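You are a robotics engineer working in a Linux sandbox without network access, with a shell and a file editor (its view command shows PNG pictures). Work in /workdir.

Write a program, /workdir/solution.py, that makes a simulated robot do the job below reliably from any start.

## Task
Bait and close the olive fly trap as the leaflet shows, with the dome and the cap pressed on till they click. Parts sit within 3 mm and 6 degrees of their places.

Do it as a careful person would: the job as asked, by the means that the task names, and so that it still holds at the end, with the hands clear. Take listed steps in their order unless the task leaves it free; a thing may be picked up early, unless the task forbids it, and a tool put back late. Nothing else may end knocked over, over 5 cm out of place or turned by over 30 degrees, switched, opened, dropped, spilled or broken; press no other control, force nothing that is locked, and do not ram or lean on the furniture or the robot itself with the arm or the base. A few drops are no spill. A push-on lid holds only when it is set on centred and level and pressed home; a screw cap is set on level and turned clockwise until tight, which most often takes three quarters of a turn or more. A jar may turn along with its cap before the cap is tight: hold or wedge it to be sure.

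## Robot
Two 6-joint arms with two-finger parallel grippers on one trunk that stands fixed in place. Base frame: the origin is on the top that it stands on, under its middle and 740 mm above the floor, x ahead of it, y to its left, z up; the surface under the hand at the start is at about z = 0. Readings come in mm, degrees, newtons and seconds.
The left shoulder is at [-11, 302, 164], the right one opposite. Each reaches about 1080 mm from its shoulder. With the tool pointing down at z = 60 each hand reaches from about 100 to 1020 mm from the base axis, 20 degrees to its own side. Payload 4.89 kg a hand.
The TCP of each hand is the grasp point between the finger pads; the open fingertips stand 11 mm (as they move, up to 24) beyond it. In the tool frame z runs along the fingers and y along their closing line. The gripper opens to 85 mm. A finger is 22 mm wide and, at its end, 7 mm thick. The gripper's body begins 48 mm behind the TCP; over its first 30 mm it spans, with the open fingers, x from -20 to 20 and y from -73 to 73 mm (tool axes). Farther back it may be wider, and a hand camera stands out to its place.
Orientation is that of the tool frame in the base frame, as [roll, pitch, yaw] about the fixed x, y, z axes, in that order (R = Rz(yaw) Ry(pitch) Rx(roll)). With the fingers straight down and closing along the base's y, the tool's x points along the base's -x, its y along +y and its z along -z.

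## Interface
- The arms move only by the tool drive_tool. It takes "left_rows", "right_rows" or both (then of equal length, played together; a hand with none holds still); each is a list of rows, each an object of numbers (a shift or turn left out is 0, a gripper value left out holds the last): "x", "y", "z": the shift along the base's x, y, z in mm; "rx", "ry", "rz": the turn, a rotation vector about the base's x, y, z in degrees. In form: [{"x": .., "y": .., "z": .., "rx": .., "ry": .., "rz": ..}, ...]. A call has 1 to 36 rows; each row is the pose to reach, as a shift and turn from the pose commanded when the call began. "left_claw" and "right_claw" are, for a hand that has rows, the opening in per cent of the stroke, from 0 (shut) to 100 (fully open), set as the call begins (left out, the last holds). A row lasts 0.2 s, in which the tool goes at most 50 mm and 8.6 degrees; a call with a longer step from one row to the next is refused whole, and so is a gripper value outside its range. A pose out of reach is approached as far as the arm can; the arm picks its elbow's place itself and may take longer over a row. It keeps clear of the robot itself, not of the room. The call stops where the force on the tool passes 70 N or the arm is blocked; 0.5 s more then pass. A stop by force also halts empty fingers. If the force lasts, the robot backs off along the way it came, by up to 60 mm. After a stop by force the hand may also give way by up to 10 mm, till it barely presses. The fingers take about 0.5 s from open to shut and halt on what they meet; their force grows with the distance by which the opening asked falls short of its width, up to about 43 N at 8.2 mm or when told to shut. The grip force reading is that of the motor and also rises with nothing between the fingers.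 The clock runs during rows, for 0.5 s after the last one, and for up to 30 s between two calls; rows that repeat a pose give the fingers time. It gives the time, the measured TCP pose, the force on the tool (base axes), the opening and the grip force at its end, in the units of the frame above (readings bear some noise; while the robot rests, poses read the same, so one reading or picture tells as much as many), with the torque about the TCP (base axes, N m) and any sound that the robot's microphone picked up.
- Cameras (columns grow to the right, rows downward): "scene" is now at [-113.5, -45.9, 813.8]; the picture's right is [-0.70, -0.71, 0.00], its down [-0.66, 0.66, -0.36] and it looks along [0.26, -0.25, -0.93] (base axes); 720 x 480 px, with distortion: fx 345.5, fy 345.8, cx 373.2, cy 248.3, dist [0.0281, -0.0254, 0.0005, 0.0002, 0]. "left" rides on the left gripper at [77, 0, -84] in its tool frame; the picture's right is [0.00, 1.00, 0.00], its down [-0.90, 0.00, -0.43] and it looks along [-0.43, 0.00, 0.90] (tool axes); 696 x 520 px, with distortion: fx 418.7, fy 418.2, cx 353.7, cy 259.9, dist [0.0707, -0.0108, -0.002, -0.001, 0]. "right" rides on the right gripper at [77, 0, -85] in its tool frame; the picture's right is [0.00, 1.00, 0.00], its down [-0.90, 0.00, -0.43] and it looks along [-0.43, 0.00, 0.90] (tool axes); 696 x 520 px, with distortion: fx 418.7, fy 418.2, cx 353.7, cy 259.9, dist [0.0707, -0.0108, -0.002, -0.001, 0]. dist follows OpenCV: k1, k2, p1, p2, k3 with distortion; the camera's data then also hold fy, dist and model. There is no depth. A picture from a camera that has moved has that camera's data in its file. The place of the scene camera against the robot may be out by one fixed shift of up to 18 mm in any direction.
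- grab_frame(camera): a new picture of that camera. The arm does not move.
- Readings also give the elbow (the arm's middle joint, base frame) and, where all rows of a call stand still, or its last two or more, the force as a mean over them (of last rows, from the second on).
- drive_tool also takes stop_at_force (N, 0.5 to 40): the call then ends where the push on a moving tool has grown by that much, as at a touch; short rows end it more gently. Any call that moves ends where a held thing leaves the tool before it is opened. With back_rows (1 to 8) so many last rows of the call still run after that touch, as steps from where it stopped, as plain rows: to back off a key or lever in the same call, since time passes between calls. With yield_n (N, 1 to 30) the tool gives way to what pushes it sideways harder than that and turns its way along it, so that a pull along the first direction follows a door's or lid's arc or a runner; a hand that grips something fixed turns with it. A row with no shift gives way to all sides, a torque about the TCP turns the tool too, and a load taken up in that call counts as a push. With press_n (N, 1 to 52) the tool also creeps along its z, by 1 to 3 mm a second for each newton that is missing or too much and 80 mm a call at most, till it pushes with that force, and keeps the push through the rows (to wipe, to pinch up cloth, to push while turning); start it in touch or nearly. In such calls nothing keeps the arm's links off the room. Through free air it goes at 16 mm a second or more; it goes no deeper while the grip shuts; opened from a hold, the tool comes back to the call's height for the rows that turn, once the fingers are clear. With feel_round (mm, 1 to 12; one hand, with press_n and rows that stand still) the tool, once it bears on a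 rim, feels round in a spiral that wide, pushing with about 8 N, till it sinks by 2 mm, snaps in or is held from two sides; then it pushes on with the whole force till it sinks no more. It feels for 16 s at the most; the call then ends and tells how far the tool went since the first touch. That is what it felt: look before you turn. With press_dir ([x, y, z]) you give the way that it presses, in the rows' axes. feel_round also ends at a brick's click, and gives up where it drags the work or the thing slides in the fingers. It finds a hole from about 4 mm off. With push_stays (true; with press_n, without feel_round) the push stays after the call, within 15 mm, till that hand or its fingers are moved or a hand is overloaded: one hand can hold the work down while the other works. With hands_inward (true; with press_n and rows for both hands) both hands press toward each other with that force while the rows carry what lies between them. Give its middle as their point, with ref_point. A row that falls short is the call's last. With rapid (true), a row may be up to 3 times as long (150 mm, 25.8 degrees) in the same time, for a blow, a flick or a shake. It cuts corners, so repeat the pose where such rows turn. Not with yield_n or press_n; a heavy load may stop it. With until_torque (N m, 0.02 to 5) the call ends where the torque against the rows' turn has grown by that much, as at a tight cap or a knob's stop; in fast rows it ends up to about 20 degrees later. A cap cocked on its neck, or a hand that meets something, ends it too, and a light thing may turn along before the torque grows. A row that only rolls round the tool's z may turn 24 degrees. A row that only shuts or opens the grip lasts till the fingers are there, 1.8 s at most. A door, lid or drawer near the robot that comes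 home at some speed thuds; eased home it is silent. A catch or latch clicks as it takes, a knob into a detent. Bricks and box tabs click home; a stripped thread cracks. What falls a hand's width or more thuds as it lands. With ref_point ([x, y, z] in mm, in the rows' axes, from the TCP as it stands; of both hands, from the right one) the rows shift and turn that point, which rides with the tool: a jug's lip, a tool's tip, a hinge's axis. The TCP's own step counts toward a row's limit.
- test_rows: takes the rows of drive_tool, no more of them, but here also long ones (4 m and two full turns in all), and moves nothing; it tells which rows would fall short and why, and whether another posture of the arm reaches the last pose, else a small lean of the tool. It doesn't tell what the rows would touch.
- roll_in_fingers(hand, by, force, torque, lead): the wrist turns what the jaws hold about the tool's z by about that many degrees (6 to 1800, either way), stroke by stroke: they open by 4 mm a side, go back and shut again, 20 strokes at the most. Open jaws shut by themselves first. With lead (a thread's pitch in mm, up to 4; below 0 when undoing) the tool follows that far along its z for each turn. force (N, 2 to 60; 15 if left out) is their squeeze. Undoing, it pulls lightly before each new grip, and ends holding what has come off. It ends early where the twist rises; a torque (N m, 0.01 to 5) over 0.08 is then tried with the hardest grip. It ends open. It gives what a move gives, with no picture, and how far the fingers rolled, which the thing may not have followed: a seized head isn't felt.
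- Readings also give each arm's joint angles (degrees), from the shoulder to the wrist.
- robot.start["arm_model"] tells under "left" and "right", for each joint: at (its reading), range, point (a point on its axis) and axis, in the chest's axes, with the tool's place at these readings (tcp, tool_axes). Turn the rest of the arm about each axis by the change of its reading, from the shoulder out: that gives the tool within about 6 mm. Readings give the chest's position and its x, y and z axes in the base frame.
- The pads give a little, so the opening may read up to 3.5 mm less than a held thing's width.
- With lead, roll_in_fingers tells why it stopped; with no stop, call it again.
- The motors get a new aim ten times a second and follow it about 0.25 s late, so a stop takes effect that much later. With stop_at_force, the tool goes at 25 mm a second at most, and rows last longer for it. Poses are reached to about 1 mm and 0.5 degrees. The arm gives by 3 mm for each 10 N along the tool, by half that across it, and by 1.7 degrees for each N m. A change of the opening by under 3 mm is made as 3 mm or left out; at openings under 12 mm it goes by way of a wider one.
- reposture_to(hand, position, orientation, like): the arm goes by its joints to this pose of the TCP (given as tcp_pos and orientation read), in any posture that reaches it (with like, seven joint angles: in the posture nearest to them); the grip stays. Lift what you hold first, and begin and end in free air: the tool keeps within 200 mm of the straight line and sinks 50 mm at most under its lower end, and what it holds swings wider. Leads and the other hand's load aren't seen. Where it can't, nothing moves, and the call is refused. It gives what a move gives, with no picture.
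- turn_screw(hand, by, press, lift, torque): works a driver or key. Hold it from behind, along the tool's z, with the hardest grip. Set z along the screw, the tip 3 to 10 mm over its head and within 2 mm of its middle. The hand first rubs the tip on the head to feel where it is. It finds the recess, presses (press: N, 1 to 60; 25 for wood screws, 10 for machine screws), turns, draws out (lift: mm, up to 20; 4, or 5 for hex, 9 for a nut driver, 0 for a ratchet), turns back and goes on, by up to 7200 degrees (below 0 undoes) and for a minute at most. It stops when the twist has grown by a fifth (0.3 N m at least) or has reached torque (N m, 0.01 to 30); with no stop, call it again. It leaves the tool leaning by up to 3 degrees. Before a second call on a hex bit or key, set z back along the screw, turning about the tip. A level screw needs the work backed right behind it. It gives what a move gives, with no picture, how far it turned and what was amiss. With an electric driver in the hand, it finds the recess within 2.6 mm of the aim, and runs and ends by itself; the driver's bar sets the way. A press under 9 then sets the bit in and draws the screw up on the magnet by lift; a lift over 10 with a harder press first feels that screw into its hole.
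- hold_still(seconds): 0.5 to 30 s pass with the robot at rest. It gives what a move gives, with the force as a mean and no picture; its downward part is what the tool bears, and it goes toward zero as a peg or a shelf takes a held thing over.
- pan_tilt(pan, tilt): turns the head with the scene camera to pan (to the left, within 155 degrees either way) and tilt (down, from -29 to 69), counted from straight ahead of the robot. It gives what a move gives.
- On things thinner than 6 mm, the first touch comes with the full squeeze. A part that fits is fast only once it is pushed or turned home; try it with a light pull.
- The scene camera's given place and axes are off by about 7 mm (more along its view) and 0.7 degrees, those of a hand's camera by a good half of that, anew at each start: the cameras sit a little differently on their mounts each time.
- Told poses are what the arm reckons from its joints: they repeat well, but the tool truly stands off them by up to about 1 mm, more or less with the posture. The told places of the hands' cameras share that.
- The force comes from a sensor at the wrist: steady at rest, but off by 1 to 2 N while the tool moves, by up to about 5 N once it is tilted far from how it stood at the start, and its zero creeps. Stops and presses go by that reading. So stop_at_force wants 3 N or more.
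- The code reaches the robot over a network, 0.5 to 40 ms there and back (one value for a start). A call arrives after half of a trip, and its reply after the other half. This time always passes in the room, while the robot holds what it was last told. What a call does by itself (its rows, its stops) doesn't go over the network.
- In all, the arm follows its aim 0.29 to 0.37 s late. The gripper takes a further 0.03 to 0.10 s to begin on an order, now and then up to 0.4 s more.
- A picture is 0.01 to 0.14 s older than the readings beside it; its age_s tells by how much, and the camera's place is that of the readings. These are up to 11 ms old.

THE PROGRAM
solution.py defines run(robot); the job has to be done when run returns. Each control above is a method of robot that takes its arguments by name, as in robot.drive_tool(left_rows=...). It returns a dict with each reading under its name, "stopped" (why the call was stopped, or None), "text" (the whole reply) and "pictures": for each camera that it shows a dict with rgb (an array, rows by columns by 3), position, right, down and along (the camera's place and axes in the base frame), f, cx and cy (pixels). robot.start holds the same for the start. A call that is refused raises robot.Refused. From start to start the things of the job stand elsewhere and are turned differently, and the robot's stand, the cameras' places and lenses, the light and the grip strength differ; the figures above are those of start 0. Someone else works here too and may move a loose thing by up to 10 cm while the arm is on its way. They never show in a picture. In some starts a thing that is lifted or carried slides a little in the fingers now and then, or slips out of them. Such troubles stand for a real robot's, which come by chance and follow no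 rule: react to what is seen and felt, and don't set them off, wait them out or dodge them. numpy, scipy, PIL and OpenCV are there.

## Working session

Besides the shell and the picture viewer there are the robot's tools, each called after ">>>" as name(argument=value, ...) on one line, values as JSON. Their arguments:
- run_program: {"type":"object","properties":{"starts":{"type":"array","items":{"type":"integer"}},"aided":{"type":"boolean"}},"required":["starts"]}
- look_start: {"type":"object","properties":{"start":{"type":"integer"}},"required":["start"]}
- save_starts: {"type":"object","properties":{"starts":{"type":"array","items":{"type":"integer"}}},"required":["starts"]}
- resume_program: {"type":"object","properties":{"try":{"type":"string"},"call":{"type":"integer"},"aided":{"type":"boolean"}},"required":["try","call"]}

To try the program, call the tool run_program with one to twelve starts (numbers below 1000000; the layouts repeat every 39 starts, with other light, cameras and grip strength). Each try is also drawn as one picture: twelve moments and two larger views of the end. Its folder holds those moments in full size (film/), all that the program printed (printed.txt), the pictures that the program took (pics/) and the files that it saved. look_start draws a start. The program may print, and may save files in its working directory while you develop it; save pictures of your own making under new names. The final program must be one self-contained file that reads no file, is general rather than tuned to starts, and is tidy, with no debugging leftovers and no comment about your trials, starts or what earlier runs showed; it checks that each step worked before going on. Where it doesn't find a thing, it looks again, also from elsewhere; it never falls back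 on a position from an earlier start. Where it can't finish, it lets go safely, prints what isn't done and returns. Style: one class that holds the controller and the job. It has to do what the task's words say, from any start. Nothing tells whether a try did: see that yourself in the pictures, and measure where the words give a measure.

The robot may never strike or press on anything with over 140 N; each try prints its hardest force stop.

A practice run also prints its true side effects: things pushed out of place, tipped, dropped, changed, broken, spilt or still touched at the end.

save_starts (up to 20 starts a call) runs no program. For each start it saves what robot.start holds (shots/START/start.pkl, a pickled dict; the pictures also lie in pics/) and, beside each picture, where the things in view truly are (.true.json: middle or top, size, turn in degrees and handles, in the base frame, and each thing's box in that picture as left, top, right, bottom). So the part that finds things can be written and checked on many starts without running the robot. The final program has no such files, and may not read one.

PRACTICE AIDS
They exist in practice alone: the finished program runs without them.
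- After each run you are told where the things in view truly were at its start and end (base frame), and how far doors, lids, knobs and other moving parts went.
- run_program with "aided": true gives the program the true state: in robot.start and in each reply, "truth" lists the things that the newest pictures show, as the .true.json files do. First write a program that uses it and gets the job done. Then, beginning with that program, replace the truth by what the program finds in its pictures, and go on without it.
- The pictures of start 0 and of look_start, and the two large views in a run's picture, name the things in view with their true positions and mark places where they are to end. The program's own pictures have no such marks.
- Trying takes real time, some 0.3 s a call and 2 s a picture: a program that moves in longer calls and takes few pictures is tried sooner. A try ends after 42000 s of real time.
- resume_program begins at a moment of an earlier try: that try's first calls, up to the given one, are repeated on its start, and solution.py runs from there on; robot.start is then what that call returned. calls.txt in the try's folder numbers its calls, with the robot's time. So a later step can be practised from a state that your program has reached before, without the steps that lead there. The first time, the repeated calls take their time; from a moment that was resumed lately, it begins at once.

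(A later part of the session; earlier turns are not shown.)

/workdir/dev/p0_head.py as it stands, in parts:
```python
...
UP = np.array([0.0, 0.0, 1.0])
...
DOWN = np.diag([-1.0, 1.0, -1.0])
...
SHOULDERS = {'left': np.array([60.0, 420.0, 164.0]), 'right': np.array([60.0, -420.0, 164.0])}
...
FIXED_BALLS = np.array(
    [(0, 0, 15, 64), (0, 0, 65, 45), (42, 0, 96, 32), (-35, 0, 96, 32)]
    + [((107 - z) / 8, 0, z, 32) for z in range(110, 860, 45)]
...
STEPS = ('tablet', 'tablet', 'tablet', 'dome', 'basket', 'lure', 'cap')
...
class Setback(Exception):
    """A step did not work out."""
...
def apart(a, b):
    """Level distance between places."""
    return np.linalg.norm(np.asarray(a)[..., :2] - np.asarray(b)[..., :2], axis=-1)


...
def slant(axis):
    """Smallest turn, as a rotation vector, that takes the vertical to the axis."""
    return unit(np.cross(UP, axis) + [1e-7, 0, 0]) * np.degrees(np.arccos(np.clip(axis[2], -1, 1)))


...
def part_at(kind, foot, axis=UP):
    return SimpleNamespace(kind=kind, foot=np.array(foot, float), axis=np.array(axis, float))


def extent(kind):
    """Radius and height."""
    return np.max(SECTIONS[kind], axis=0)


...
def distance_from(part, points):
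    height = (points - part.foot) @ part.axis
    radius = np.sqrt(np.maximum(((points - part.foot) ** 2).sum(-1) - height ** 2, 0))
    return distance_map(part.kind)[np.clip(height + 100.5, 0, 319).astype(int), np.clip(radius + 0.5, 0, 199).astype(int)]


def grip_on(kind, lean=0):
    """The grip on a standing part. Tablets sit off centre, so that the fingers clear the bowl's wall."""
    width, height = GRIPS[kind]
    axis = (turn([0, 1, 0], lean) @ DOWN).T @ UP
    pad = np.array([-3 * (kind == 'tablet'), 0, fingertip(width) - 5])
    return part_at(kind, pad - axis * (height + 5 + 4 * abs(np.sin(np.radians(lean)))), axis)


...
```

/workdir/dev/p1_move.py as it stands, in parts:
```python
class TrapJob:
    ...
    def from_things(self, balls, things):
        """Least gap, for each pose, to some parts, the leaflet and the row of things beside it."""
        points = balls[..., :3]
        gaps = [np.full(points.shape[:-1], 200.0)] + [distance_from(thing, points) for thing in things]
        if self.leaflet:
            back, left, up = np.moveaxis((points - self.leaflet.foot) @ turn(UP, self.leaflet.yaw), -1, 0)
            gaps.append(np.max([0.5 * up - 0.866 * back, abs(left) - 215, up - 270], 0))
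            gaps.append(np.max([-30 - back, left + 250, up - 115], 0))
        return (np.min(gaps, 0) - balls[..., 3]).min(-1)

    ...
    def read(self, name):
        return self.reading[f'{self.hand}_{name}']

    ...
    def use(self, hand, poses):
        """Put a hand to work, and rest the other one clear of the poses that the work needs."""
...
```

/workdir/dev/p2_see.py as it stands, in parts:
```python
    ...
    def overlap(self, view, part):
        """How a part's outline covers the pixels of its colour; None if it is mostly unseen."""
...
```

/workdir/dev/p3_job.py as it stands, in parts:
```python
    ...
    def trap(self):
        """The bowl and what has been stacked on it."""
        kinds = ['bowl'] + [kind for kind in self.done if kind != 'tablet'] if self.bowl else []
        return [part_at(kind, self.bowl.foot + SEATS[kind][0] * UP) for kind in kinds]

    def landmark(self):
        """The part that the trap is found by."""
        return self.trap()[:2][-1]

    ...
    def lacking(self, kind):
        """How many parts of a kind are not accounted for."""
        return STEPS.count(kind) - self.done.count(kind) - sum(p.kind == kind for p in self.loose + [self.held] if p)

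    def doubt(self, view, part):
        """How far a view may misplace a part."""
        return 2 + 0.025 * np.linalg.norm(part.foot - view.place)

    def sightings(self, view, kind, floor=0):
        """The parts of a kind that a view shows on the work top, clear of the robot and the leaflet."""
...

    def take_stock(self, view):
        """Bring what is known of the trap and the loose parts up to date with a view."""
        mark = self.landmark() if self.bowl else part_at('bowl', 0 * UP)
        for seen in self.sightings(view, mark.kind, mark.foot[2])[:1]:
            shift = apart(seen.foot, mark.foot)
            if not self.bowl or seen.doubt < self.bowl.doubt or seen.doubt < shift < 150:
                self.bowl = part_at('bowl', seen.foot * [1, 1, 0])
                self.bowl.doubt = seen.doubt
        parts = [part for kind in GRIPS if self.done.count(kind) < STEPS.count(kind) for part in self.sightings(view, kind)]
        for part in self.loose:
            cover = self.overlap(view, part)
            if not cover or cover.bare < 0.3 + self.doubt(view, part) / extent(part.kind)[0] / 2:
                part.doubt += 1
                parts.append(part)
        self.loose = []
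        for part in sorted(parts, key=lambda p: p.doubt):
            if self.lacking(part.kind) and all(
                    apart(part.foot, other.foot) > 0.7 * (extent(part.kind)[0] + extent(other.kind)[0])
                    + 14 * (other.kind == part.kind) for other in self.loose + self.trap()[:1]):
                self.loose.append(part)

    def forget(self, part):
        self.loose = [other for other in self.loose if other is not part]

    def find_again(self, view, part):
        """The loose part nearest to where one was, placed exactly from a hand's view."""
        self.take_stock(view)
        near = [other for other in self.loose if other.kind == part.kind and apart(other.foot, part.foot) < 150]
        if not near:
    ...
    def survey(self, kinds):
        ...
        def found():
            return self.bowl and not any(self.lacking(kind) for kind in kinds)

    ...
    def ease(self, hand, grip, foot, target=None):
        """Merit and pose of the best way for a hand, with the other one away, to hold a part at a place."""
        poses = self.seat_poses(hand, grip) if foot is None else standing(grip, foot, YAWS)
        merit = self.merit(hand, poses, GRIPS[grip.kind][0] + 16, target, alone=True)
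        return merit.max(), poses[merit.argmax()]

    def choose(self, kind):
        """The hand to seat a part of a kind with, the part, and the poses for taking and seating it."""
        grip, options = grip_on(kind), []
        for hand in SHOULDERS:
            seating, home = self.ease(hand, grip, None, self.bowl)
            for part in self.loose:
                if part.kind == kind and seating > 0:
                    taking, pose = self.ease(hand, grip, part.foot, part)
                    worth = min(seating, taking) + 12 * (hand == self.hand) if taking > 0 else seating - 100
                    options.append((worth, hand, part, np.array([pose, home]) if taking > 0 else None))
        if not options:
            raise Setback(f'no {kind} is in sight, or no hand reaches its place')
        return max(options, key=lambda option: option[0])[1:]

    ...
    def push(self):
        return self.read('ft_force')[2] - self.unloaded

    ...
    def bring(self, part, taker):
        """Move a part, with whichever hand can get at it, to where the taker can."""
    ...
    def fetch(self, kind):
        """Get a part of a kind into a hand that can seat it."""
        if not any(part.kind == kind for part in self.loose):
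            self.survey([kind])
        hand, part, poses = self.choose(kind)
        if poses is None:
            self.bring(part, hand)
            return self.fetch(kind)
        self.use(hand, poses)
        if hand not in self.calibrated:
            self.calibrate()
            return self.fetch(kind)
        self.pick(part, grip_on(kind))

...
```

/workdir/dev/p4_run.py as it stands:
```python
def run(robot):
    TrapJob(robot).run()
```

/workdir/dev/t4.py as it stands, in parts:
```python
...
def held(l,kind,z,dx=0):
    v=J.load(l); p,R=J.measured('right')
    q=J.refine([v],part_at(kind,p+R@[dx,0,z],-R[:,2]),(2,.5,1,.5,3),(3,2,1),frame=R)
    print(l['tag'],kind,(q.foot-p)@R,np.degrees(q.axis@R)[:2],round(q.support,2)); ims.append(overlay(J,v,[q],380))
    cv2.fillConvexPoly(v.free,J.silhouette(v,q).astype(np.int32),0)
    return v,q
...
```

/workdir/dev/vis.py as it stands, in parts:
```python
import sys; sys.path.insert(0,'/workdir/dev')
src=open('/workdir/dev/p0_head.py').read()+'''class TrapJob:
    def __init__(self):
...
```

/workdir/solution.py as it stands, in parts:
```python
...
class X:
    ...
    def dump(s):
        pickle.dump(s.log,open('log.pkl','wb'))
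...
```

View /workdir/dev/sheet.jpg

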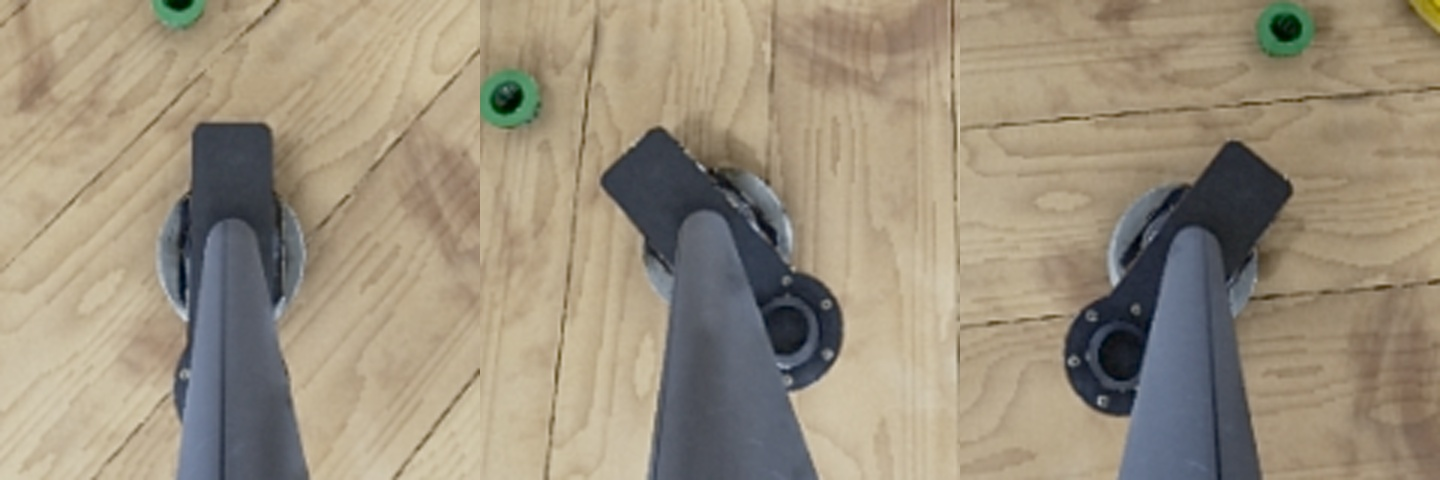

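```bash
cd /workdir; df -h . | tail -1; ls runs/008_start3/pics | head -8; python3 - <<'E'
def sub(f,a,b):
    s=open(f).read(); assert a in s,a; open(f,'w').write(s.replace(a,b))
sub('dev/p1_move.py','''        gaps = [np.full(points.shape[:-1], 200.0)] + [distance_from(thing, points) for thing in things]
''','''        gaps = [np.full(points.shape[:-1], 200.0)] + [distance_from(thing, points) for thing in things]
''')
sub('dev/p1_move.py','''            gaps.append(np.max([-30 - back, left + 250, up - 115], 0))
''','''            row = np.max([-30 - back, left + 250, up - 115], 0)
            gaps.append(np.maximum(row, balls[..., 3] + 8 + np.maximum(row, -70) / 10))
''')
sub('dev/p0_head.py','(42, 0, 96, 32), (-35, 0, 96, 32)]','(38, 0, 96, 28), (-65, 0, 96, 48)]')
sub('dev/p3_job.py','''                    options.append((worth, hand, part,''','''                    options.append((worth - 150 * (kind != 'tablet' and self.hemmed_in(hand)), hand, part,''')
sub('dev/p3_job.py','''    def choose(self, kind):''','''    def hemmed_in(self, hand):
        """Whether the closed trap will stand in the way of an arm's shoulder."""
        return apart(self.bowl.foot, SHOULDERS[hand]) < 260

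    def choose(self, kind):''')
sub('dev/p3_job.py','''        self.use(hand, poses)
        if hand not in''','''        if kind == 'dome' and any(self.hemmed_in(arm) for arm in SHOULDERS):
            for other in self.loose:
                if self.ease(hand, grip_on(other.kind), other.foot, other)[0] < 0:
                    self.bring(other, hand)
                    return self.fetch(kind)
        self.use(hand, poses)
        if hand not in''')
E
cat > dev/dbg.py <<'E'
import pickle, traceback, time
np.set_printoptions(precision=1, suppress=True, linewidth=200)
KIND={'fly trap bowl':'bowl','bait tablet':'tablet','lure basket':'basket','scent lure':'lure','clear trap dome':'dome','hanger cap':'cap'}
class Tap:
    def __init__(s,robot,job): s._r=robot; s._j=job; s.start=robot.start; s.Refused=robot.Refused
    def __getattr__(s,name):
        f=getattr(s._r,name)
        def call(**kw):
            r=f(**kw); j=s._j; j.calls+=1
            if name=='grab_frame': j.last_pic=r
            elif name=='drive_tool':
                h='left' if 'left_rows' in kw else 'right'
                j.say(f"  #{j.calls} t{r['time']} {h[0]} n{len(kw[h+'_rows'])}",r[h+'_tcp_pos'],r[h+'_orientation'],'F',r[h+'_ft_force'],'o',r[h+'_opening'],r[h+'_finger_force'],r.get('heard') or '',(r['stopped'] or '')[:150])
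                j.fmax=max(j.fmax,np.linalg.norm(r[h+'_ft_force']))
            elif name=='test_rows' and 'fall short' in r['text']: j.say('  VETO',r['text'][-260:])
            return r
        return call
class Dbg(TrapJob):
    def __init__(s,robot):
        s.calls=0; s.out=open('dbg.txt','w'); s.log=[]; s.fmax=0; s.depth=0
        super().__init__(Tap(robot,s))
    def say(s,*a): print(*a,file=s.out,flush=True)
    def look(s,camera=None):
        v=super().look(camera); p=dict(s.last_pic['pictures'][v.camera]); p['rgb']=cv2.imencode('.png',np.ascontiguousarray(p['rgb']))[1]
        s.log.append(dict(tag=f'#{s.calls}',cam=v.camera,pic=p,state={k:x for k,x in s.reading.items() if k not in('pictures','arm_model')},truth=s.last_pic.get('truth'),
            job={k:pickle.loads(pickle.dumps(getattr(s,k))) for k in ('mounts','hand','loose','bowl','cups','filled','done','held','leaflet','wood')}))
        s.say(f'LOOK {len(s.log)-1} {v.camera} #{s.calls}',' '.join(f"{KIND[t['name']]}{t['centre']}".replace('.0','').replace(' ','') for t in s.last_pic.get('truth') or [] if t['name'] in KIND))
        return v
    def refine(s,views,part,*a,**k):
        f=super().refine(views,part,*a,**k)
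        s.say('   fit',part.kind,f.foot,'d',f.foot-part.foot,'tilt',slant(f.axis)[:2],f'sup {f.support:.2f} n{f.borne_out}')
        return f
    def take_stock(s,v):
        super().take_stock(v); s.say('   stock',' '.join(f'{p.kind}({p.foot[0]:.0f},{p.foot[1]:.0f})~{p.doubt:.0f}' for p in [s.bowl]+s.loose if p))
def _wrap(name):
    def f(s,*a,**k):
        s.say(name.upper(),s.hand,*[getattr(x,'kind',x if isinstance(x,str) else '') for x in a],f'#{s.calls}')
        try: r=getattr(TrapJob,name)(s,*a,**k)
        except Setback as e: s.say(' !!',name,e); raise
        if name=='calibrate': s.say('   mount',np.round(s.mounts[s.hand],2).tolist(),'scene',s.mounts['scene'][:3],'leaflet',s.leaflet)
        if name=='fit_held': s.say('   held',s.held.foot,slant(DOWN@s.held.axis)[:2])
        if name in('lower','press'): s.say('   ->',name,r,'push',round(s.push(),1))
        return r
    setattr(Dbg,name,f)
for _n in ('survey','calibrate','pick','seat','bring','set_down','fit_held','lower','press','use','step'): _wrap(_n)
def run(robot):
    j=Dbg(robot); t=time.time()
    try: j.run()
    except Exception: traceback.print_exc(limit=-4); j.say(traceback.format_exc())
    print('calls',j.calls,'pics',len(j.log),'real',round(time.time()-t),'fmax',round(j.fmax))
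    pickle.dump(j.log,open('log.pkl','wb'))
E
cat > dev/build.sh <<'E'
#!/bin/bash
cd /workdir/dev
if [ "$1" = final ]; then cat p0_head.py p1_move.py p2_see.py p3_job.py p4_run.py > ../solution.py; else cat p0_head.py p1_move.py p2_see.py p3_job.py dbg.py > ../solution.py; fi
python3 -m py_compile ../solution.py && wc -l ../solution.py; rm -rf ../__pycache__
E
chmod +x dev/build.sh; dev/build.sh; python3 dev/plan_test.py | grep "^28\|^37\|^ 9\|^10\|^25"
```

```text
/dev/vda        252G  2.2G   79G   3% /
000_left.json
000_left.png
000_right.json
000_right.png
000_scene.json
000_scene.png
007_right.json
007_right.png
1164 ../solution.py
 9 cups 34,28,32/34,35,- T:26/35 T:35/35 T:35/- D:32/35 B:-/31 L:35/35 C:-/35 top 35/35 35/35
10 cups 35,32,34/35,32,34 T:36/36 T:36/36 T:36/- D:-/36 B:-/36 L:36/36 C:-/36 top 35/35 35/35
25 cups 35,33,32/32,-,- T:-/32 T:36/36 T:36/- D:36/36 B:36/36 L:-/34 C:34/34 top 35/35 35/35
28 cups 35,32,34/-,-,- T:35/- T:35/35 T:35/35 D:30/35 B:35/35 L:35/35 C:23/25 top 35/31 35/31
37 cups 35,22,24/35,22,24 T:35/35 T:29/32 T:35/35 D:35/35 B:35/35 L:35/35 C:35/33 top 35/35 35/35
```

>>> run_program(starts=[3], aided=true)

```text
start 3: the program ran to its end; ended at 100 s after 86 calls; force stops 0; side effects: none; picture: runs/016_start3/film.png
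truly, at the start (base frame, mm): fly trap bowl middle [153.0, 30.0, 22.0], turned -101.0 degrees; bait tablet middle [359.0, 159.0, 11.0], turned -39.0 degrees; bait tablet middle [308.0, 60.0, 11.0], turned 122.0 degrees; bait tablet middle [368.0, 291.0, 11.0], turned -122.0 degrees; lure basket middle [318.0, 232.0, 19.0], turned 44.0 degrees; scent lure middle [340.0, -74.0, 22.0], turned 109.0 degrees; clear trap dome middle [142.0, -185.0, 48.0], turned 105.0 degrees; hanger cap middle [379.0, -292.0, 29.0], turned -53.0 degrees; leaflet middle [656.0, -24.0, 133.0], turned -91.0 degrees; coil of garden wire middle [630.0, 400.0, 10.0], turned -90.0 degrees; taped carton of refills middle [630.0, -410.0, 55.0], turned -95.0 degrees
truly, at the end (base frame, mm): fly trap bowl middle [154.0, 31.0, 22.0], turned -101.0 degrees; bait tablet middle [168.0, -11.0, 15.0], turned -154.0 degrees; bait tablet middle [183.0, 64.0, 15.0], turned -3.0 degrees; bait tablet middle [368.0, 291.0, 11.0], turned -122.0 degrees; lure basket middle [318.0, 232.0, 19.0], turned 44.0 degrees; scent lure middle [340.0, -74.0, 22.0], turned 109.0 degrees; clear trap dome middle [142.0, -185.0, 48.0], turned 105.0 degrees; hanger cap middle [379.0, -292.0, 29.0], turned -53.0 degrees
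Setback: no hand can get at the tablet.
Setback: no hand can get at the tablet.
Setback: no hand can get at the tablet.
Setback: no hand can get at the tablet.
Setback: no hand can get at the tablet.
Setback: no hand can get at the tablet.
Stopped: the tablet could not be fitted. Not done: tablet, dome, basket, lure, cap.
calls 86 pics 18 real 95 fmax 8
```

```bash
cd /workdir; cut -c1-230 runs/016_start3/dbg.txt | head -150
```

```text
  #1 t2.1 l n7 [568.5, 403.4, 450.4] [180.0, 0.0, -180.0] F [0.0, -0.1, -0.4] o 85.3 0.0  
  #2 t4.6 r n9 [545.7, -128.0, 449.8] [179.9, 0.1, 179.9] F [0.2, 0.3, -0.2] o 85.3 0.1  
LOOK 0 scene #4 bowl[153,30,22] tablet[359,159,11] tablet[308,60,11] tablet[368,291,11] basket[318,232,19] lure[340,-74,22] dome[142,-185,48] cap[379,-292,29]
   stock bowl(139,17)~28 dome(129,-196)~28 lure(323,-85)~37 cap(363,-301)~37 tablet(352,278)~38 basket(302,218)~42 tablet(345,148)~44
SURVEY right  #4
USE right left  #4
  #6 t8.9 r n9 [504.4, -300.3, 449.9] [-179.9, 0.2, 178.1] F [-0.1, 0.4, -0.1] o 85.3 0.0  
  #8 t12.4 l n14 [364.0, 116.0, 620.2] [180.0, 0.0, 152.2] F [0.1, 0.1, -0.2] o 85.3 0.0  
LOOK 1 scene #10 bowl[153,30,22] tablet[359,159,11] tablet[308,60,11] tablet[368,291,11] basket[318,232,19] lure[340,-74,22] dome[142,-185,48] cap[379,-292,29]
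   stock bowl(139,17)~28 dome(129,-196)~29 tablet(352,278)~36 cap(363,-301)~37 lure(322,-85)~38 tablet(294,49)~39 basket(302,218)~43 tablet(345,148)~45
LOOK 2 left #11 bowl[153,30,22] tablet[359,159,11] tablet[308,60,11] tablet[368,291,11] basket[318,232,19] lure[340,-74,22] dome[142,-185,48] cap[379,-292,29]
   stock bowl(139,17)~28 tablet(308,58)~23 tablet(358,159)~23 dome(141,-191)~24 lure(340,-77)~24 tablet(366,292)~25 basket(316,231)~27 cap(381,-297)~29
STEP right tablet #11
USE right right  #11
CALIBRATE right #11
  #13 t18.7 r n18 [139.0, 16.3, 183.2] [179.9, -0.2, 165.1] F [-0.1, 0.1, 0.0] o 85.3 0.0  
LOOK 3 right #14 bowl[153,30,22] tablet[359,159,11] tablet[308,60,11] tablet[368,291,11] basket[318,232,19] lure[340,-74,22] dome[142,-185,48] cap[379,-292,29]
   stock bowl(154,28)~9 dome(143,-184)~11 tablet(308,57)~12 lure(337,-75)~14 tablet(358,159)~24 tablet(366,292)~26 basket(316,231)~28 cap(381,-297)~30
  #16 t21.0 r n7 [154.0, 27.6, 83.6] [179.9, -0.2, 165.1] F [-0.3, 0.2, 0.5] o 85.3 0.0  
LOOK 4 right #17 bowl[153,30,22] tablet[359,159,11] tablet[308,60,11] tablet[368,291,11] basket[318,232,19] lure[340,-74,22] dome[142,-185,48] cap[379,-292,29]
  #19 t25.0 r n16 [154.9, 28.5, 83.1] [180.0, 0.1, -105.1] F [0.3, 0.1, 0.2] o 85.3 0.1  
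LOOK 5 right #20 bowl[153,30,22] tablet[359,159,11] tablet[308,60,11] tablet[368,291,11] basket[318,232,19] lure[340,-74,22] dome[142,-185,48] cap[379,-292,29]
  #22 t29.2 r n17 [154.8, 27.9, 83.1] [179.8, 0.1, -15.1] F [-0.4, 0.1, 0.1] o 85.3 0.0  
LOOK 6 right #23 bowl[153,30,22] tablet[359,159,11] tablet[308,60,11] tablet[368,291,11] basket[318,232,19] lure[340,-74,22] dome[142,-185,48] cap[379,-292,29]
   fit bowl [154.6  29.6   0. ] d [0.2 1.7 0. ] tilt [0. 0.] sup 0.90 n1432
   fit bowl [154.5  29.6   0. ] d [-0.1  0.   0. ] tilt [0. 0.] sup 0.89 n350
   fit cup [183.5  62.7   4. ] d [-0.5  0.4  0. ] tilt [0. 0.] sup 0.84 n103
   fit cup [111.3  38.2   4. ] d [-0.1 -0.5  0. ] tilt [0. 0.] sup 0.88 n63
   fit cup [168.5 -12.1   4. ] d [0.4 0.2 0. ] tilt [0. 0.] sup 0.93 n116
   mount [-0.56, 1.0, -5.22, 0.18, 0.35, -0.38] scene [15.3 12.5  0. ] leaflet namespace(foot=array([554.3, -26.5,   0. ]), yaw=np.float64(2.0), score=np.float32(0.91077286))
USE right right  #23
PICK right tablet tablet #23
  #25 t32.2 r n9 [310.7, 55.7, 151.4] [-179.9, 0.1, -15.1] F [-0.4, 0.3, 0.0] o 36.5 0.1  
LOOK 7 right #26 bowl[153,30,22] tablet[359,159,11] tablet[308,60,11] tablet[368,291,11] basket[318,232,19] lure[340,-74,22] dome[142,-185,48] cap[379,-292,29]
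   stock bowl(155,30)~1 lure(341,-74)~9 tablet(309,61)~10 tablet(360,160)~11 dome(143,-184)~12 basket(318,235)~15 tablet(366,292)~27 cap(381,-297)~31
   fit tablet [309.7  60.1   0. ] d [ 0.8 -0.7  0. ] tilt [0. 0.] sup 1.00 n68
  #28 t34.6 r n7 [312.6, 60.0, 61.4] [-179.8, 0.1, -15.1] F [0.0, -0.3, 0.8] o 36.5 0.1  
LOOK 8 right #29 bowl[153,30,22] tablet[359,159,11] tablet[277,-25,11] tablet[368,291,11] basket[318,232,19] lure[340,-74,22] dome[142,-185,48] cap[379,-292,29]
   stock bowl(155,30)~1 tablet(360,160)~8 tablet(278,-25)~8 lure(341,-74)~10 dome(143,-184)~13 basket(318,235)~16 tablet(366,292)~28 cap(381,-297)~32
   fit tablet [278.3 -25.2   0. ] d [0.8 0.  0. ] tilt [0. 0.] sup 1.00 n68
  #31 t37.3 r n9 [281.1, -26.3, 61.8] [-179.8, 0.1, -15.1] F [0.0, 0.4, 0.2] o 36.5 0.0  
LOOK 9 right #32 bowl[153,30,22] tablet[359,159,11] tablet[277,-25,11] tablet[368,291,11] basket[318,232,19] lure[340,-74,22] dome[142,-185,48] cap[379,-292,29]
   stock bowl(155,30)~1 tablet(278,-25)~2 lure(341,-74)~6 tablet(360,160)~9 dome(143,-184)~14 basket(318,235)~17 tablet(191,-148)~24 cap(381,-297)~33
   fit tablet [278.5 -25.2   0. ] d [0.2 0.1 0. ] tilt [0. 0.] sup 0.97 n66
  #33 t38.6 r n2 [282.0, -26.2, 61.9] [-179.9, 0.1, -15.1] F [-0.5, 0.2, 0.0] o 36.5 0.1  
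  #34 t40.9 r n8 [281.5, -25.8, 34.4] [-179.8, 0.1, -15.1] F [-0.4, 0.5, 0.4] o 36.5 0.0  
  #35 t42.5 r n4 [281.4, -25.9, 34.5] [179.6, -0.1, -15.1] F [-0.4, 0.2, 0.4] o 20.0 56.8  
  #36 t43.6 r n2 [281.1, -25.9, 49.7] [179.6, -0.1, -15.1] F [0.0, 0.1, -0.9] o 20.0 56.5  
SEAT right #36
  #38 t48.4 r n20 [181.3, 60.7, 102.9] [179.9, -0.2, -131.2] F [-0.3, 0.2, 0.5] o 20.0 57.1  
  #39 t49.2 r n1 [181.4, 60.7, 103.0] [179.9, -0.2, -131.2] F [0.2, 0.1, 0.4] o 20.0 56.7  
LOOK 10 right #40 bowl[153,30,22] tablet[359,159,11] tablet[183,63,79] tablet[368,291,11] basket[318,232,19] lure[340,-74,22] dome[142,-185,48] cap[379,-292,29]
FIT_HELD right  #40
   fit tablet [184.1  62.8  69.1] d [ 0.9 -0.1  0.6] tilt [-1.1  1.1] sup 1.00 n27
   held [-3.5 -0.7 33.9] [-0.   1.3]
   fit bowl [154.5  29.6   0. ] d [0.  0.1 0. ] tilt [0. 0.] sup 0.89 n284
   fit cup [183.7  62.7   4. ] d [-0.2  0.3  0. ] tilt [0. 0.] sup 0.80 n94
   fit cup [111.4  38.2   4. ] d [-0.1 -0.6  0. ] tilt [0. 0.] sup 0.83 n105
   fit cup [168.6 -12.1   4. ] d [0.5 0.1 0. ] tilt [0. 0.] sup 0.87 n109
  #42 t51.4 r n6 [180.6, 60.2, 54.3] [-180.0, 1.3, -131.2] F [-0.1, -0.1, 0.0] o 20.0 56.7  
LOOK 11 right #43 bowl[153,30,22] tablet[359,159,11] tablet[183,63,31] tablet[368,291,11] basket[318,232,19] lure[340,-74,22] dome[142,-185,48] cap[379,-292,29]
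FIT_HELD right  #43
   fit tablet [184.2  62.8  20.4] d [ 0.3 -0.1 -0.1] tilt [ 0.2 -0.2] sup 1.00 n28
   held [-3.6 -1.  34. ] [-0.  1.]
   fit bowl [154.6  29.7   0. ] d [0.1 0.1 0. ] tilt [0. 0.] sup 0.83 n227
   fit cup [111.5  38.4   4. ] d [-0.1 -0.5  0. ] tilt [0. 0.] sup 0.90 n112
   fit cup [168.7 -11.9   4. ] d [0.5 0.2 0. ] tilt [0. 0.] sup 0.87 n107
  #44 t52.7 r n2 [180.7, 60.1, 52.2] [-180.0, 1.3, -131.2] F [-0.4, 0.1, 0.2] o 20.0 56.6  
LOWER right  #44
  #45 t53.8 r n2 [179.7, 60.1, 50.3] [-179.6, 0.9, -131.2] F [-0.3, 0.3, 0.6] o 20.0 57.1  
  #46 t54.9 r n2 [179.7, 60.1, 47.9] [-179.7, 0.9, -131.2] F [-0.2, 0.0, 0.2] o 20.0 57.1  
  #47 t55.9 r n2 [180.7, 60.0, 46.0] [179.6, 0.9, -131.2] F [-0.1, 0.3, 0.1] o 20.0 56.9  
  #48 t57.0 r n2 [179.7, 61.2, 43.7] [179.6, 1.0, -131.2] F [0.0, 0.1, 0.0] o 20.0 57.0  
  #49 t58.1 r n2 [180.8, 60.0, 42.1] [-179.9, 0.9, -131.5] F [0.0, 0.1, 0.3] o 20.0 56.4  
  #50 t59.2 r n2 [180.0, 60.1, 40.2] [-179.9, 0.9, -131.5] F [0.2, 0.4, -0.1] o 20.0 56.8  
  #51 t60.3 r n2 [180.1, 60.0, 38.4] [-179.9, 0.9, -131.5] F [0.1, 0.3, 1.6] o 20.0 57.1  
  #52 t61.4 r n2 [180.0, 60.8, 38.6] [-179.9, 0.9, -131.5] F [-0.4, -1.1, 8.4] o 20.0 56.6  
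   -> lower 0.6671570185947857 push 8.2
  #53 t62.5 r n2 [180.1, 60.9, 38.6] [-179.9, 0.9, -131.5] F [-0.3, 0.0, 2.9] o 20.0 56.8  
  #54 t64.1 r n4 [180.1, 60.8, 38.6] [179.8, 1.3, -131.5] F [0.2, 0.3, 0.0] o 24.3 0.0  
  #55 t65.6 r n4 [180.0, 60.8, 87.7] [179.8, 1.3, -131.6] F [-0.5, 0.0, -0.7] o 24.3 0.0  
LOOK 12 right #56 bowl[154,31,22] tablet[359,159,11] tablet[183,64,15] tablet[368,291,11] basket[318,232,19] lure[340,-74,22] dome[142,-185,48] cap[379,-292,29]
   fit bowl [155.2  30.5   0. ] d [0.6 0.8 0. ] tilt [0. 0.] sup 0.89 n274
   fit cup [112.   39.1   4. ] d [-0.1 -0.6  0. ] tilt [0. 0.] sup 0.90 n112
   fit cup [169.4 -11.2   4. ] d [0.6 0.1 0. ] tilt [0. 0.] sup 0.88 n110
   fit tablet [184.2  63.7   3.2] d [-0.   0.1 -0.8] tilt [ 0.4 -0.6] sup 0.76 n50
STEP right tablet #56
USE right right  #56
PICK right tablet tablet #56
  #58 t68.6 r n10 [358.1, 158.2, 150.5] [179.9, 0.1, -134.7] F [0.3, 0.1, -0.4] o 36.5 0.0  
LOOK 13 right #59 bowl[154,31,22] tablet[359,159,11] tablet[183,64,15] tablet[368,291,11] basket[318,232,19] lure[340,-74,22] dome[142,-185,48] cap[379,-292,29]
   stock bowl(155,31)~1 lure(341,-74)~7 tablet(361,160)~9 basket(319,233)~12 dome(143,-184)~15 tablet(191,-148)~25 cap(381,-297)~34
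   fit tablet [360.6 159.4   0. ] d [-0.  -0.6  0. ] tilt [0. 0.] sup 1.00 n68
  #61 t70.9 r n7 [358.1, 157.5, 61.7] [179.9, 0.1, -134.7] F [0.1, 0.1, 0.6] o 36.5 0.0  
LOOK 14 right #62 bowl[154,31,22] tablet[359,159,11] tablet[183,64,15] tablet[368,291,11] basket[318,232,19] lure[340,-74,22] dome[142,-185,48] cap[379,-292,29]
   stock bowl(155,31)~1 tablet(361,159)~2 lure(341,-74)~8 basket(319,233)~13 dome(143,-184)~16 tablet(191,-148)~26 cap(381,-297)~35
   fit tablet [360.5 159.3   0. ] d [-0.1 -0.1  0. ] tilt [0. 0.] sup 0.99 n67
  #63 t72.2 r n2 [358.1, 157.6, 61.8] [179.9, 0.1, -134.7] F [0.4, 0.0, 0.5] o 36.5 0.2  
  #64 t74.5 r n8 [359.2, 156.8, 33.5] [179.9, 0.1, -135.2] F [-0.1, 0.4, 0.8] o 36.5 0.1  
  #65 t76.4 r n4 [358.4, 157.1, 34.0] [-179.8, -0.1, -135.2] F [0.4, -0.3, 0.1] o 19.7 56.2  
  #66 t77.5 r n2 [358.5, 156.9, 49.5] [-179.8, -0.1, -135.2] F [0.2, 0.3, -0.6] o 19.7 56.5  
SEAT right #66
  #68 t82.5 r n20 [169.0, -8.3, 103.8] [179.9, -0.1, 108.6] F [0.4, 0.6, -0.5] o 19.7 56.6  
  #69 t83.3 r n1 [169.0, -8.3, 103.5] [179.9, -0.1, 108.5] F [0.4, 0.2, -0.4] o 19.7 56.5  
LOOK 15 right #70 bowl[154,31,22] tablet[169,-10,80] tablet[183,64,15] tablet[368,291,11] basket[318,232,19] lure[340,-74,22] dome[142,-185,48] cap[379,-292,29]
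FIT_HELD right  #70
   fit tablet [170.4 -10.1  69.3] d [0.4 1.  0.3] tilt [1.2 0.3] sup 0.96 n27
   held [-2.2  0.7 34.2] [0.  1.2]
   fit bowl [155.2  30.4   0. ] d [ 0.  -0.1  0. ] tilt [0. 0.] sup 0.94 n296
   fit cup [112.1  38.9   4. ] d [0.2 0.9 0. ] tilt [0. 0.] sup 0.82 n104
   fit cup [169.3 -11.3   4. ] d [-0.9 -0.3  0. ] tilt [0. 0.] sup 0.86 n101
  #72 t85.5 r n6 [167.9, -8.6, 54.1] [-179.7, 1.2, 109.0] F [-0.2, 0.5, 0.6] o 19.7 56.6  
LOOK 16 right #73 bowl[154,31,22] tablet[168,-11,31] tablet[183,64,15] tablet[368,291,11] basket[318,232,19] lure[340,-74,22] dome[142,-185,48] cap[379,-292,29]
FIT_HELD right  #73
   fit tablet [169.7 -11.2  20.2] d [0.4 0.  0.2] tilt [0.2 0.4] sup 0.96 n27
   held [-2.3  1.1 34. ] [-0.   1.5]
   fit bowl [155.4  30.7   0. ] d [0.2 0.3 0. ] tilt [0. 0.] sup 0.82 n223
   fit cup [112.2  39.2   4. ] d [0.2 0.8 0. ] tilt [0. 0.] sup 0.84 n105
  #74 t86.7 r n2 [167.4, -8.6, 51.2] [179.8, 1.3, 109.0] F [0.4, 0.4, 0.7] o 19.7 56.7  
LOWER right  #74
  #75 t87.8 r n2 [167.2, -8.7, 49.4] [179.9, 1.3, 109.0] F [0.1, 0.1, 1.0] o 19.7 56.5  
  #76 t88.9 r n2 [167.2, -7.5, 47.4] [180.0, 1.8, 109.0] F [0.2, 0.1, 0.6] o 19.7 56.7  
  #77 t90.0 r n2 [167.6, -7.8, 45.3] [180.0, 1.8, 109.0] F [-0.3, 0.1, 0.5] o 19.7 56.4  
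  #78 t91.0 r n2 [167.7, -8.6, 43.9] [180.0, 1.8, 109.0] F [-0.1, 0.1, 0.8] o 19.7 56.9  
  #79 t92.1 r n2 [168.1, -7.8, 41.9] [-179.8, 1.4, 108.7] F [0.1, 0.2, 0.4] o 19.7 56.7  
  #80 t93.2 r n2 [167.8, -8.8, 39.6] [-179.8, 1.4, 108.6] F [-0.2, 0.2, 0.0] o 19.7 57.2  
  #81 t94.3 r n2 [167.8, -7.7, 38.0] [-179.8, 1.4, 108.7] F [0.2, -0.1, 1.9] o 19.7 56.4  
  #82 t95.4 r n2 [167.6, -8.0, 38.0] [179.7, 1.3, 109.1] F [-0.1, 1.9, 5.5] o 19.7 56.6  
   -> lower 0.11500965310921174 push 4.8
  #83 t96.5 r n2 [167.7, -8.1, 38.0] [179.7, 1.3, 109.1] F [0.0, 1.5, 5.6] o 19.7 56.4  
  #84 t98.6 r n4 [167.6, -8.2, 38.0] [179.7, 1.3, 109.1] F [0.2, 0.6, 0.5] o 24.3 0.0  
  #85 t100.1 r n4 [167.4, -8.5, 86.5] [179.7, 1.3, 109.1] F [0.2, 0.4, -0.3] o 24.3 0.0  
LOOK 17 right #86 bowl[154,31,22] tablet[168,-11,15] tablet[183,64,15] tablet[368,291,11] basket[318,232,19] lure[340,-74,22] dome[142,-185,48] cap[379,-292,29]
   fit bowl [155.2  30.7   0. ] d [-0.2 -0.   0. ] tilt [0. 0.] sup 0.83 n252
   fit cup [112.1  39.2   4. ] d [0.2 0.9 0. ] tilt [0. 0.] sup 0.84 n105
   fit tablet [169.4 -10.8   3.9] d [ 0.1  0.2 -0.1] tilt [-0.2 -0.1] sup 0.74 n50
STEP right tablet #86
BRING right tablet left #86
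 !! bring no hand can get at the tablet
BRING right tablet left #86
 !! bring no hand can get at the tablet
BRING right tablet left #86
 !! bring no hand can get at the tablet
BRING right tablet left #86
 !! bring no hand can get at the tablet
BRING right tablet left #86
 !! bring no hand can get at the tablet
BRING right tablet left #86
 !! bring no hand can get at the tablet
 !! step the tablet could not be fitted
```

```bash
cd /workdir; cat > dev/ed.py <<'E'
def sub(f,a,b,n=1):
    f='/workdir/dev/'+{'0':'p0_head.py','1':'p1_move.py','2':'p2_see.py','3':'p3_job.py'}.get(str(f),str(f))
    s=open(f).read(); assert s.count(a)>=1,('missing',a); assert n is None or s.count(a)==n,('count',s.count(a),a); open(f,'w').write(s.replace(a,b))
def method(f,name,text):
    import re
    f='/workdir/dev/'+{'0':'p0_head.py','1':'p1_move.py','2':'p2_see.py','3':'p3_job.py'}[str(f)]
    s=open(f).read(); m=re.search(r'^    def '+name+r'\(.*?(?=^    def |^    @|^    # ---|\Z)',s,re.S|re.M); assert m,name
    open(f,'w').write(s[:m.start()]+(text.strip('\n')+'\n\n' if text else '')+s[m.end():])
E
cd dev; python3 - <<'E'
from ed import *
method(3,'take_stock','''
    def take_stock(self, view):
        """Bring what is known of the trap and the loose parts up to date with a view."""
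        mark = self.landmark() if self.bowl else part_at('bowl', 0 * UP)
        for seen in self.sightings(view, mark.kind, mark.foot[2])[:1]:
            shift = apart(seen.foot, mark.foot)
            if not self.bowl or seen.doubt < self.bowl.doubt or seen.doubt < shift < 150:
                self.bowl = part_at('bowl', seen.foot * [1, 1, 0])
                self.bowl.doubt = seen.doubt
        known = []
        for part in self.loose:
            cover = self.overlap(view, part)
            if not cover or cover.bare < 0.3 + self.doubt(view, part) / extent(part.kind)[0] / 2:
                part.doubt += 1
                known.append(part)

        def sure(part):
            return (any(part.kind == other.kind and apart(part.foot, other.foot) < 25 for other in known)
                    or part.cover.score * part.cover.ground > 0.6)

        seen = [part for kind in sorted(set(STEPS[len(self.done):])) for part in self.sightings(view, kind)]
        self.loose = []
        for part in sorted(known + seen, key=lambda p: (not sure(p), p.doubt)):
            if (sure(part) or self.lacking(part.kind) > 0) and all(
                    apart(part.foot, other.foot) > extent(part.kind)[0] + extent(other.kind)[0]
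                    + (8 if other.kind == part.kind else -12) for other in self.loose + self.trap()[:1]):
                self.loose.append(part)
''')
sub(3,"not any(self.lacking(kind) for kind in kinds)","all(self.lacking(kind) <= 0 for kind in kinds)")
sub(3,'''        if not options:
            raise Setback(f'no hand can get at''','''        if not options:
            self.forget(part)
            raise Setback(f'no hand can get at''')
E
./build.sh
```

```text
1171 ../solution.py
```

>>> run_program(starts=[3,0], aided=true)

```text
start 3: the program ran to its end; ended at 305 s after 258 calls; force stops 0; side effects: none; picture: runs/017_start3/film.png
truly, at the start (base frame, mm): fly trap bowl middle [153.0, 30.0, 22.0], turned -101.0 degrees; bait tablet middle [359.0, 159.0, 11.0], turned -39.0 degrees; bait tablet middle [308.0, 60.0, 11.0], turned 122.0 degrees; bait tablet middle [368.0, 291.0, 11.0], turned -122.0 degrees; lure basket middle [318.0, 232.0, 19.0], turned 44.0 degrees; scent lure middle [340.0, -74.0, 22.0], turned 109.0 degrees; clear trap dome middle [142.0, -185.0, 48.0], turned 105.0 degrees; hanger cap middle [379.0, -292.0, 29.0], turned -53.0 degrees; leaflet middle [656.0, -24.0, 133.0], turned -91.0 degrees; coil of garden wire middle [630.0, 400.0, 10.0], turned -90.0 degrees; taped carton of refills middle [630.0, -410.0, 55.0], turned -95.0 degrees
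truly, at the end (base frame, mm): fly trap bowl middle [153.0, 30.0, 22.0], turned -101.0 degrees; bait tablet middle [168.0, -12.0, 15.0], turned -156.0 degrees; bait tablet middle [182.0, 63.0, 15.0], turned 7.0 degrees; bait tablet middle [110.0, 38.0, 15.0], turned 123.0 degrees; lure basket middle [153.0, 30.0, 118.0], turned 33.0 degrees; scent lure middle [153.0, 30.0, 125.0], turned 97.0 degrees; clear trap dome middle [153.0, 30.0, 82.0], turned 94.0 degrees; hanger cap middle [153.0, 30.0, 147.0], turned -40.0 degrees
The trap is baited and closed.
calls 258 pics 38 real 342 fmax 27

start 0: the program ran to its end; ended at 192 s after 148 calls; force stops 0; side effects: none; picture: runs/017_start0/film.png
truly, at the start (base frame, mm): fly trap bowl middle [334.0, -50.0, 22.0], turned 142.0 degrees; bait tablet middle [253.0, -178.0, 11.0], turned 36.0 degrees; bait tablet middle [143.0, -243.0, 11.0], turned 36.0 degrees; lure basket middle [182.0, 41.0, 19.0], turned 4.0 degrees; scent lure middle [409.0, -154.0, 22.0], turned -167.0 degrees; clear trap dome middle [278.0, -382.0, 48.0], turned 21.0 degrees; hanger cap middle [320.0, -224.0, 29.0], turned -138.0 degrees; taped carton of refills middle [806.0, -269.0, 55.0], turned -50.0 degrees; leaflet middle [488.0, 72.0, 133.0], turned -45.0 degrees
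truly, at the end (base frame, mm): fly trap bowl middle [335.0, -50.0, 22.0], turned 142.0 degrees; bait tablet middle [362.0, -15.0, 15.0], turned 103.0 degrees; bait tablet middle [351.0, -91.0, 15.0], turned -18.0 degrees; bait tablet middle [291.0, -44.0, 15.0], turned -3.0 degrees; lure basket middle [182.0, 41.0, 19.0], turned 4.0 degrees; scent lure middle [409.0, -154.0, 22.0], turned -167.0 degrees; clear trap dome middle [238.0, -466.0, 48.0], turned 21.0 degrees; hanger cap middle [320.0, -224.0, 29.0], turned -138.0 degrees
Setback: the views of the trap do not agree.
Setback: there is no clear way for the arm.
Setback: there is no clear way for the arm.
Setback: there is no clear way for the arm.
Setback: there is no clear way for the arm.
Setback: there is no clear way for the arm.
Setback: there is no clear way for the arm.
Stopped: the dome could not be fitted. Not done: dome, basket, lure, cap.
calls 148 pics 31 real 191 fmax 6
```

```bash
cd /workdir; grep -v "^  #" runs/017_start0/dbg.txt | grep -v "fit cup" | cut -c1-220 | sed -n '1,200p' | awk 'NR<45 || /dome #|!!|VETO/ || p {print; if ($0 ~ /STEP.*dome/) p=1}' | head -110
```

```text
LOOK 0 scene #4 bowl[334,-50,22] tablet[253,-178,11] tablet[143,-243,11] tablet[176,-306,11] basket[182,41,19] lure[409,-154,22] dome[278,-382,48] cap[320,-224,29]
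   stock bowl(340,-62)~28 tablet(147,-256)~30 tablet(257,-190)~34 basket(185,28)~36 cap(325,-236)~36 lure(413,-166)~38
SURVEY right  #4
USE right left  #4
LOOK 1 scene #10 bowl[334,-50,22] tablet[253,-178,11] tablet[143,-243,11] tablet[176,-306,11] basket[182,41,19] lure[409,-154,22] dome[278,-382,48] cap[320,-224,29]
   stock bowl(341,-63)~28 dome(283,-394)~30 tablet(148,-256)~30 tablet(258,-190)~32 basket(185,28)~36 cap(325,-237)~37 lure(413,-166)~39
LOOK 2 left #11 bowl[334,-50,22] tablet[253,-178,11] tablet[143,-243,11] tablet[176,-306,11] basket[182,41,19] lure[409,-154,22] dome[278,-382,48] cap[320,-224,29]
   stock bowl(339,-51)~22 tablet(147,-244)~25 dome(283,-384)~25 tablet(256,-179)~26 tablet(180,-308)~26 lure(413,-154)~27 basket(185,41)~28 cap(324,-225)~28
STEP right tablet #11
USE right right  #11
CALIBRATE right #11
LOOK 3 right #14 bowl[334,-50,22] tablet[253,-178,11] tablet[143,-243,11] tablet[176,-306,11] basket[182,41,19] lure[409,-154,22] dome[278,-382,48] cap[320,-224,29]
   stock bowl(340,-55)~9 lure(412,-158)~11 tablet(257,-181)~11 cap(323,-228)~11 tablet(147,-244)~26 dome(283,-384)~26 tablet(180,-308)~27 basket(185,41)~29
LOOK 4 right #17 bowl[334,-50,22] tablet[253,-178,11] tablet[143,-243,11] tablet[176,-306,11] basket[182,41,19] lure[409,-154,22] dome[278,-382,48] cap[320,-224,29]
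LOOK 5 right #20 bowl[334,-50,22] tablet[253,-178,11] tablet[143,-243,11] tablet[176,-306,11] basket[182,41,19] lure[409,-154,22] dome[278,-382,48] cap[320,-224,29]
LOOK 6 right #23 bowl[334,-50,22] tablet[253,-178,11] tablet[143,-243,11] tablet[176,-306,11] basket[182,41,19] lure[409,-154,22] dome[278,-382,48] cap[320,-224,29]
   fit bowl [336.5 -51.4   0. ] d [-3.   3.8  0. ] tilt [0. 0.] sup 0.58 n903
 !! calibrate the views of the trap do not agree
USE right right  #23
CALIBRATE right #23
LOOK 7 right #26 bowl[334,-50,22] tablet[253,-178,11] tablet[143,-243,11] tablet[176,-306,11] basket[182,41,19] lure[409,-154,22] dome[278,-382,48] cap[320,-224,29]
   stock bowl(340,-45)~9 lure(412,-158)~12 tablet(257,-181)~12 cap(323,-228)~12 tablet(147,-244)~27 dome(283,-384)~27 tablet(180,-308)~28 basket(185,41)~30
LOOK 8 right #29 bowl[334,-50,22] tablet[253,-178,11] tablet[143,-243,11] tablet[176,-306,11] basket[182,41,19] lure[409,-154,22] dome[278,-382,48] cap[320,-224,29]
LOOK 9 right #32 bowl[334,-50,22] tablet[253,-178,11] tablet[143,-243,11] tablet[176,-306,11] basket[182,41,19] lure[409,-154,22] dome[278,-382,48] cap[320,-224,29]
LOOK 10 right #35 bowl[334,-50,22] tablet[253,-178,11] tablet[143,-243,11] tablet[176,-306,11] basket[182,41,19] lure[409,-154,22] dome[278,-382,48] cap[320,-224,29]
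   fit bowl [335.8 -49.6   0. ] d [-4.7 -4.2  0. ] tilt [0. 0.] sup 0.76 n1213
   fit bowl [335.2 -50.    0. ] d [-0.6 -0.5  0. ] tilt [0. 0.] sup 0.94 n367
   mount [5.96, -3.65, -5.07, -0.1, -0.23, -0.16] scene [-4.6 12.4  0. ] leaflet namespace(foot=array([419.4,   2.4,   0. ]), yaw=np.float64(46.0), score=np.float32(0.84465545))
USE right right  #35
PICK right tablet tablet #35
LOOK 11 right #38 bowl[334,-50,22] tablet[253,-178,11] tablet[143,-243,11] tablet[176,-306,11] basket[182,41,19] lure[409,-154,22] dome[278,-382,48] cap[320,-224,29]
   stock bowl(335,-50)~1 tablet(254,-178)~9 tablet(144,-242)~9 tablet(176,-306)~10 cap(320,-225)~10 lure(412,-158)~13 dome(283,-384)~28 basket(185,41)~31
   fit tablet [ 253.9 -178.1    0. ] d [-0. -0.  0.] tilt [0. 0.] sup 1.00 n68
LOOK 12 right #41 bowl[334,-50,22] tablet[253,-178,11] tablet[143,-243,11] tablet[176,-306,11] basket[182,41,19] lure[409,-154,22] dome[278,-382,48] cap[320,-224,29]
   stock bowl(335,-50)~1 tablet(254,-178)~2 cap(321,-226)~9 tablet(144,-242)~10 tablet(176,-306)~11 lure(412,-158)~14 dome(283,-384)~29 basket(185,41)~32
   fit tablet [ 254.  -177.8    0. ] d [0.1 0.3 0. ] tilt [0. 0.] sup 1.00 n68
SEAT right #45
LOOK 13 right #48 bowl[334,-50,22] tablet[362,-16,79] tablet[143,-243,11] tablet[176,-306,11] basket[182,41,19] lure[409,-154,22] dome[278,-382,48] cap[320,-224,29]
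FIT_HELD right  #48
   fit tablet [363.3 -15.9  68.7] d [ 0.6 -0.7  0.1] tilt [-0.2  0.2] sup 1.00 n28
   held [-2.9 -0.9 34.4] [-0.   0.2]
   fit bowl [335.5 -49.5   0. ] d [0.3 0.5 0. ] tilt [0. 0.] sup 0.84 n270
LOOK 14 right #51 bowl[334,-50,22] tablet[361,-15,31] tablet[143,-243,11] tablet[176,-306,11] basket[182,41,19] lure[409,-154,22] dome[278,-382,48] cap[320,-224,29]
FIT_HELD right  #51
STEP left dome #142
USE left left  #142
PICK left dome dome #142
LOOK 30 left #145 bowl[335,-50,22] tablet[362,-15,15] tablet[351,-91,15] tablet[291,-44,15] basket[182,41,19] lure[409,-154,22] dome[238,-466,48] cap[320,-224,29]
   stock bowl(334,-50)~1 dome(235,-467)~11 cap(318,-225)~13 lure(408,-157)~13 basket(185,41)~38
   fit dome [ 237.4 -466.4    0. ] d [2.  0.6 0. ] tilt [0. 0.] sup 0.88 n275
 !! pick there is no clear way for the arm
USE left right  #145
PICK right dome dome #148
 !! pick there is no clear way for the arm
USE right right  #148
PICK right dome dome #148
 !! pick there is no clear way for the arm
USE right right  #148
PICK right dome dome #148
 !! pick there is no clear way for the arm
USE right right  #148
PICK right dome dome #148
 !! pick there is no clear way for the arm
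USE right right  #148
PICK right dome dome #148
 !! pick there is no clear way for the arm
 !! step the dome could not be fitted
```

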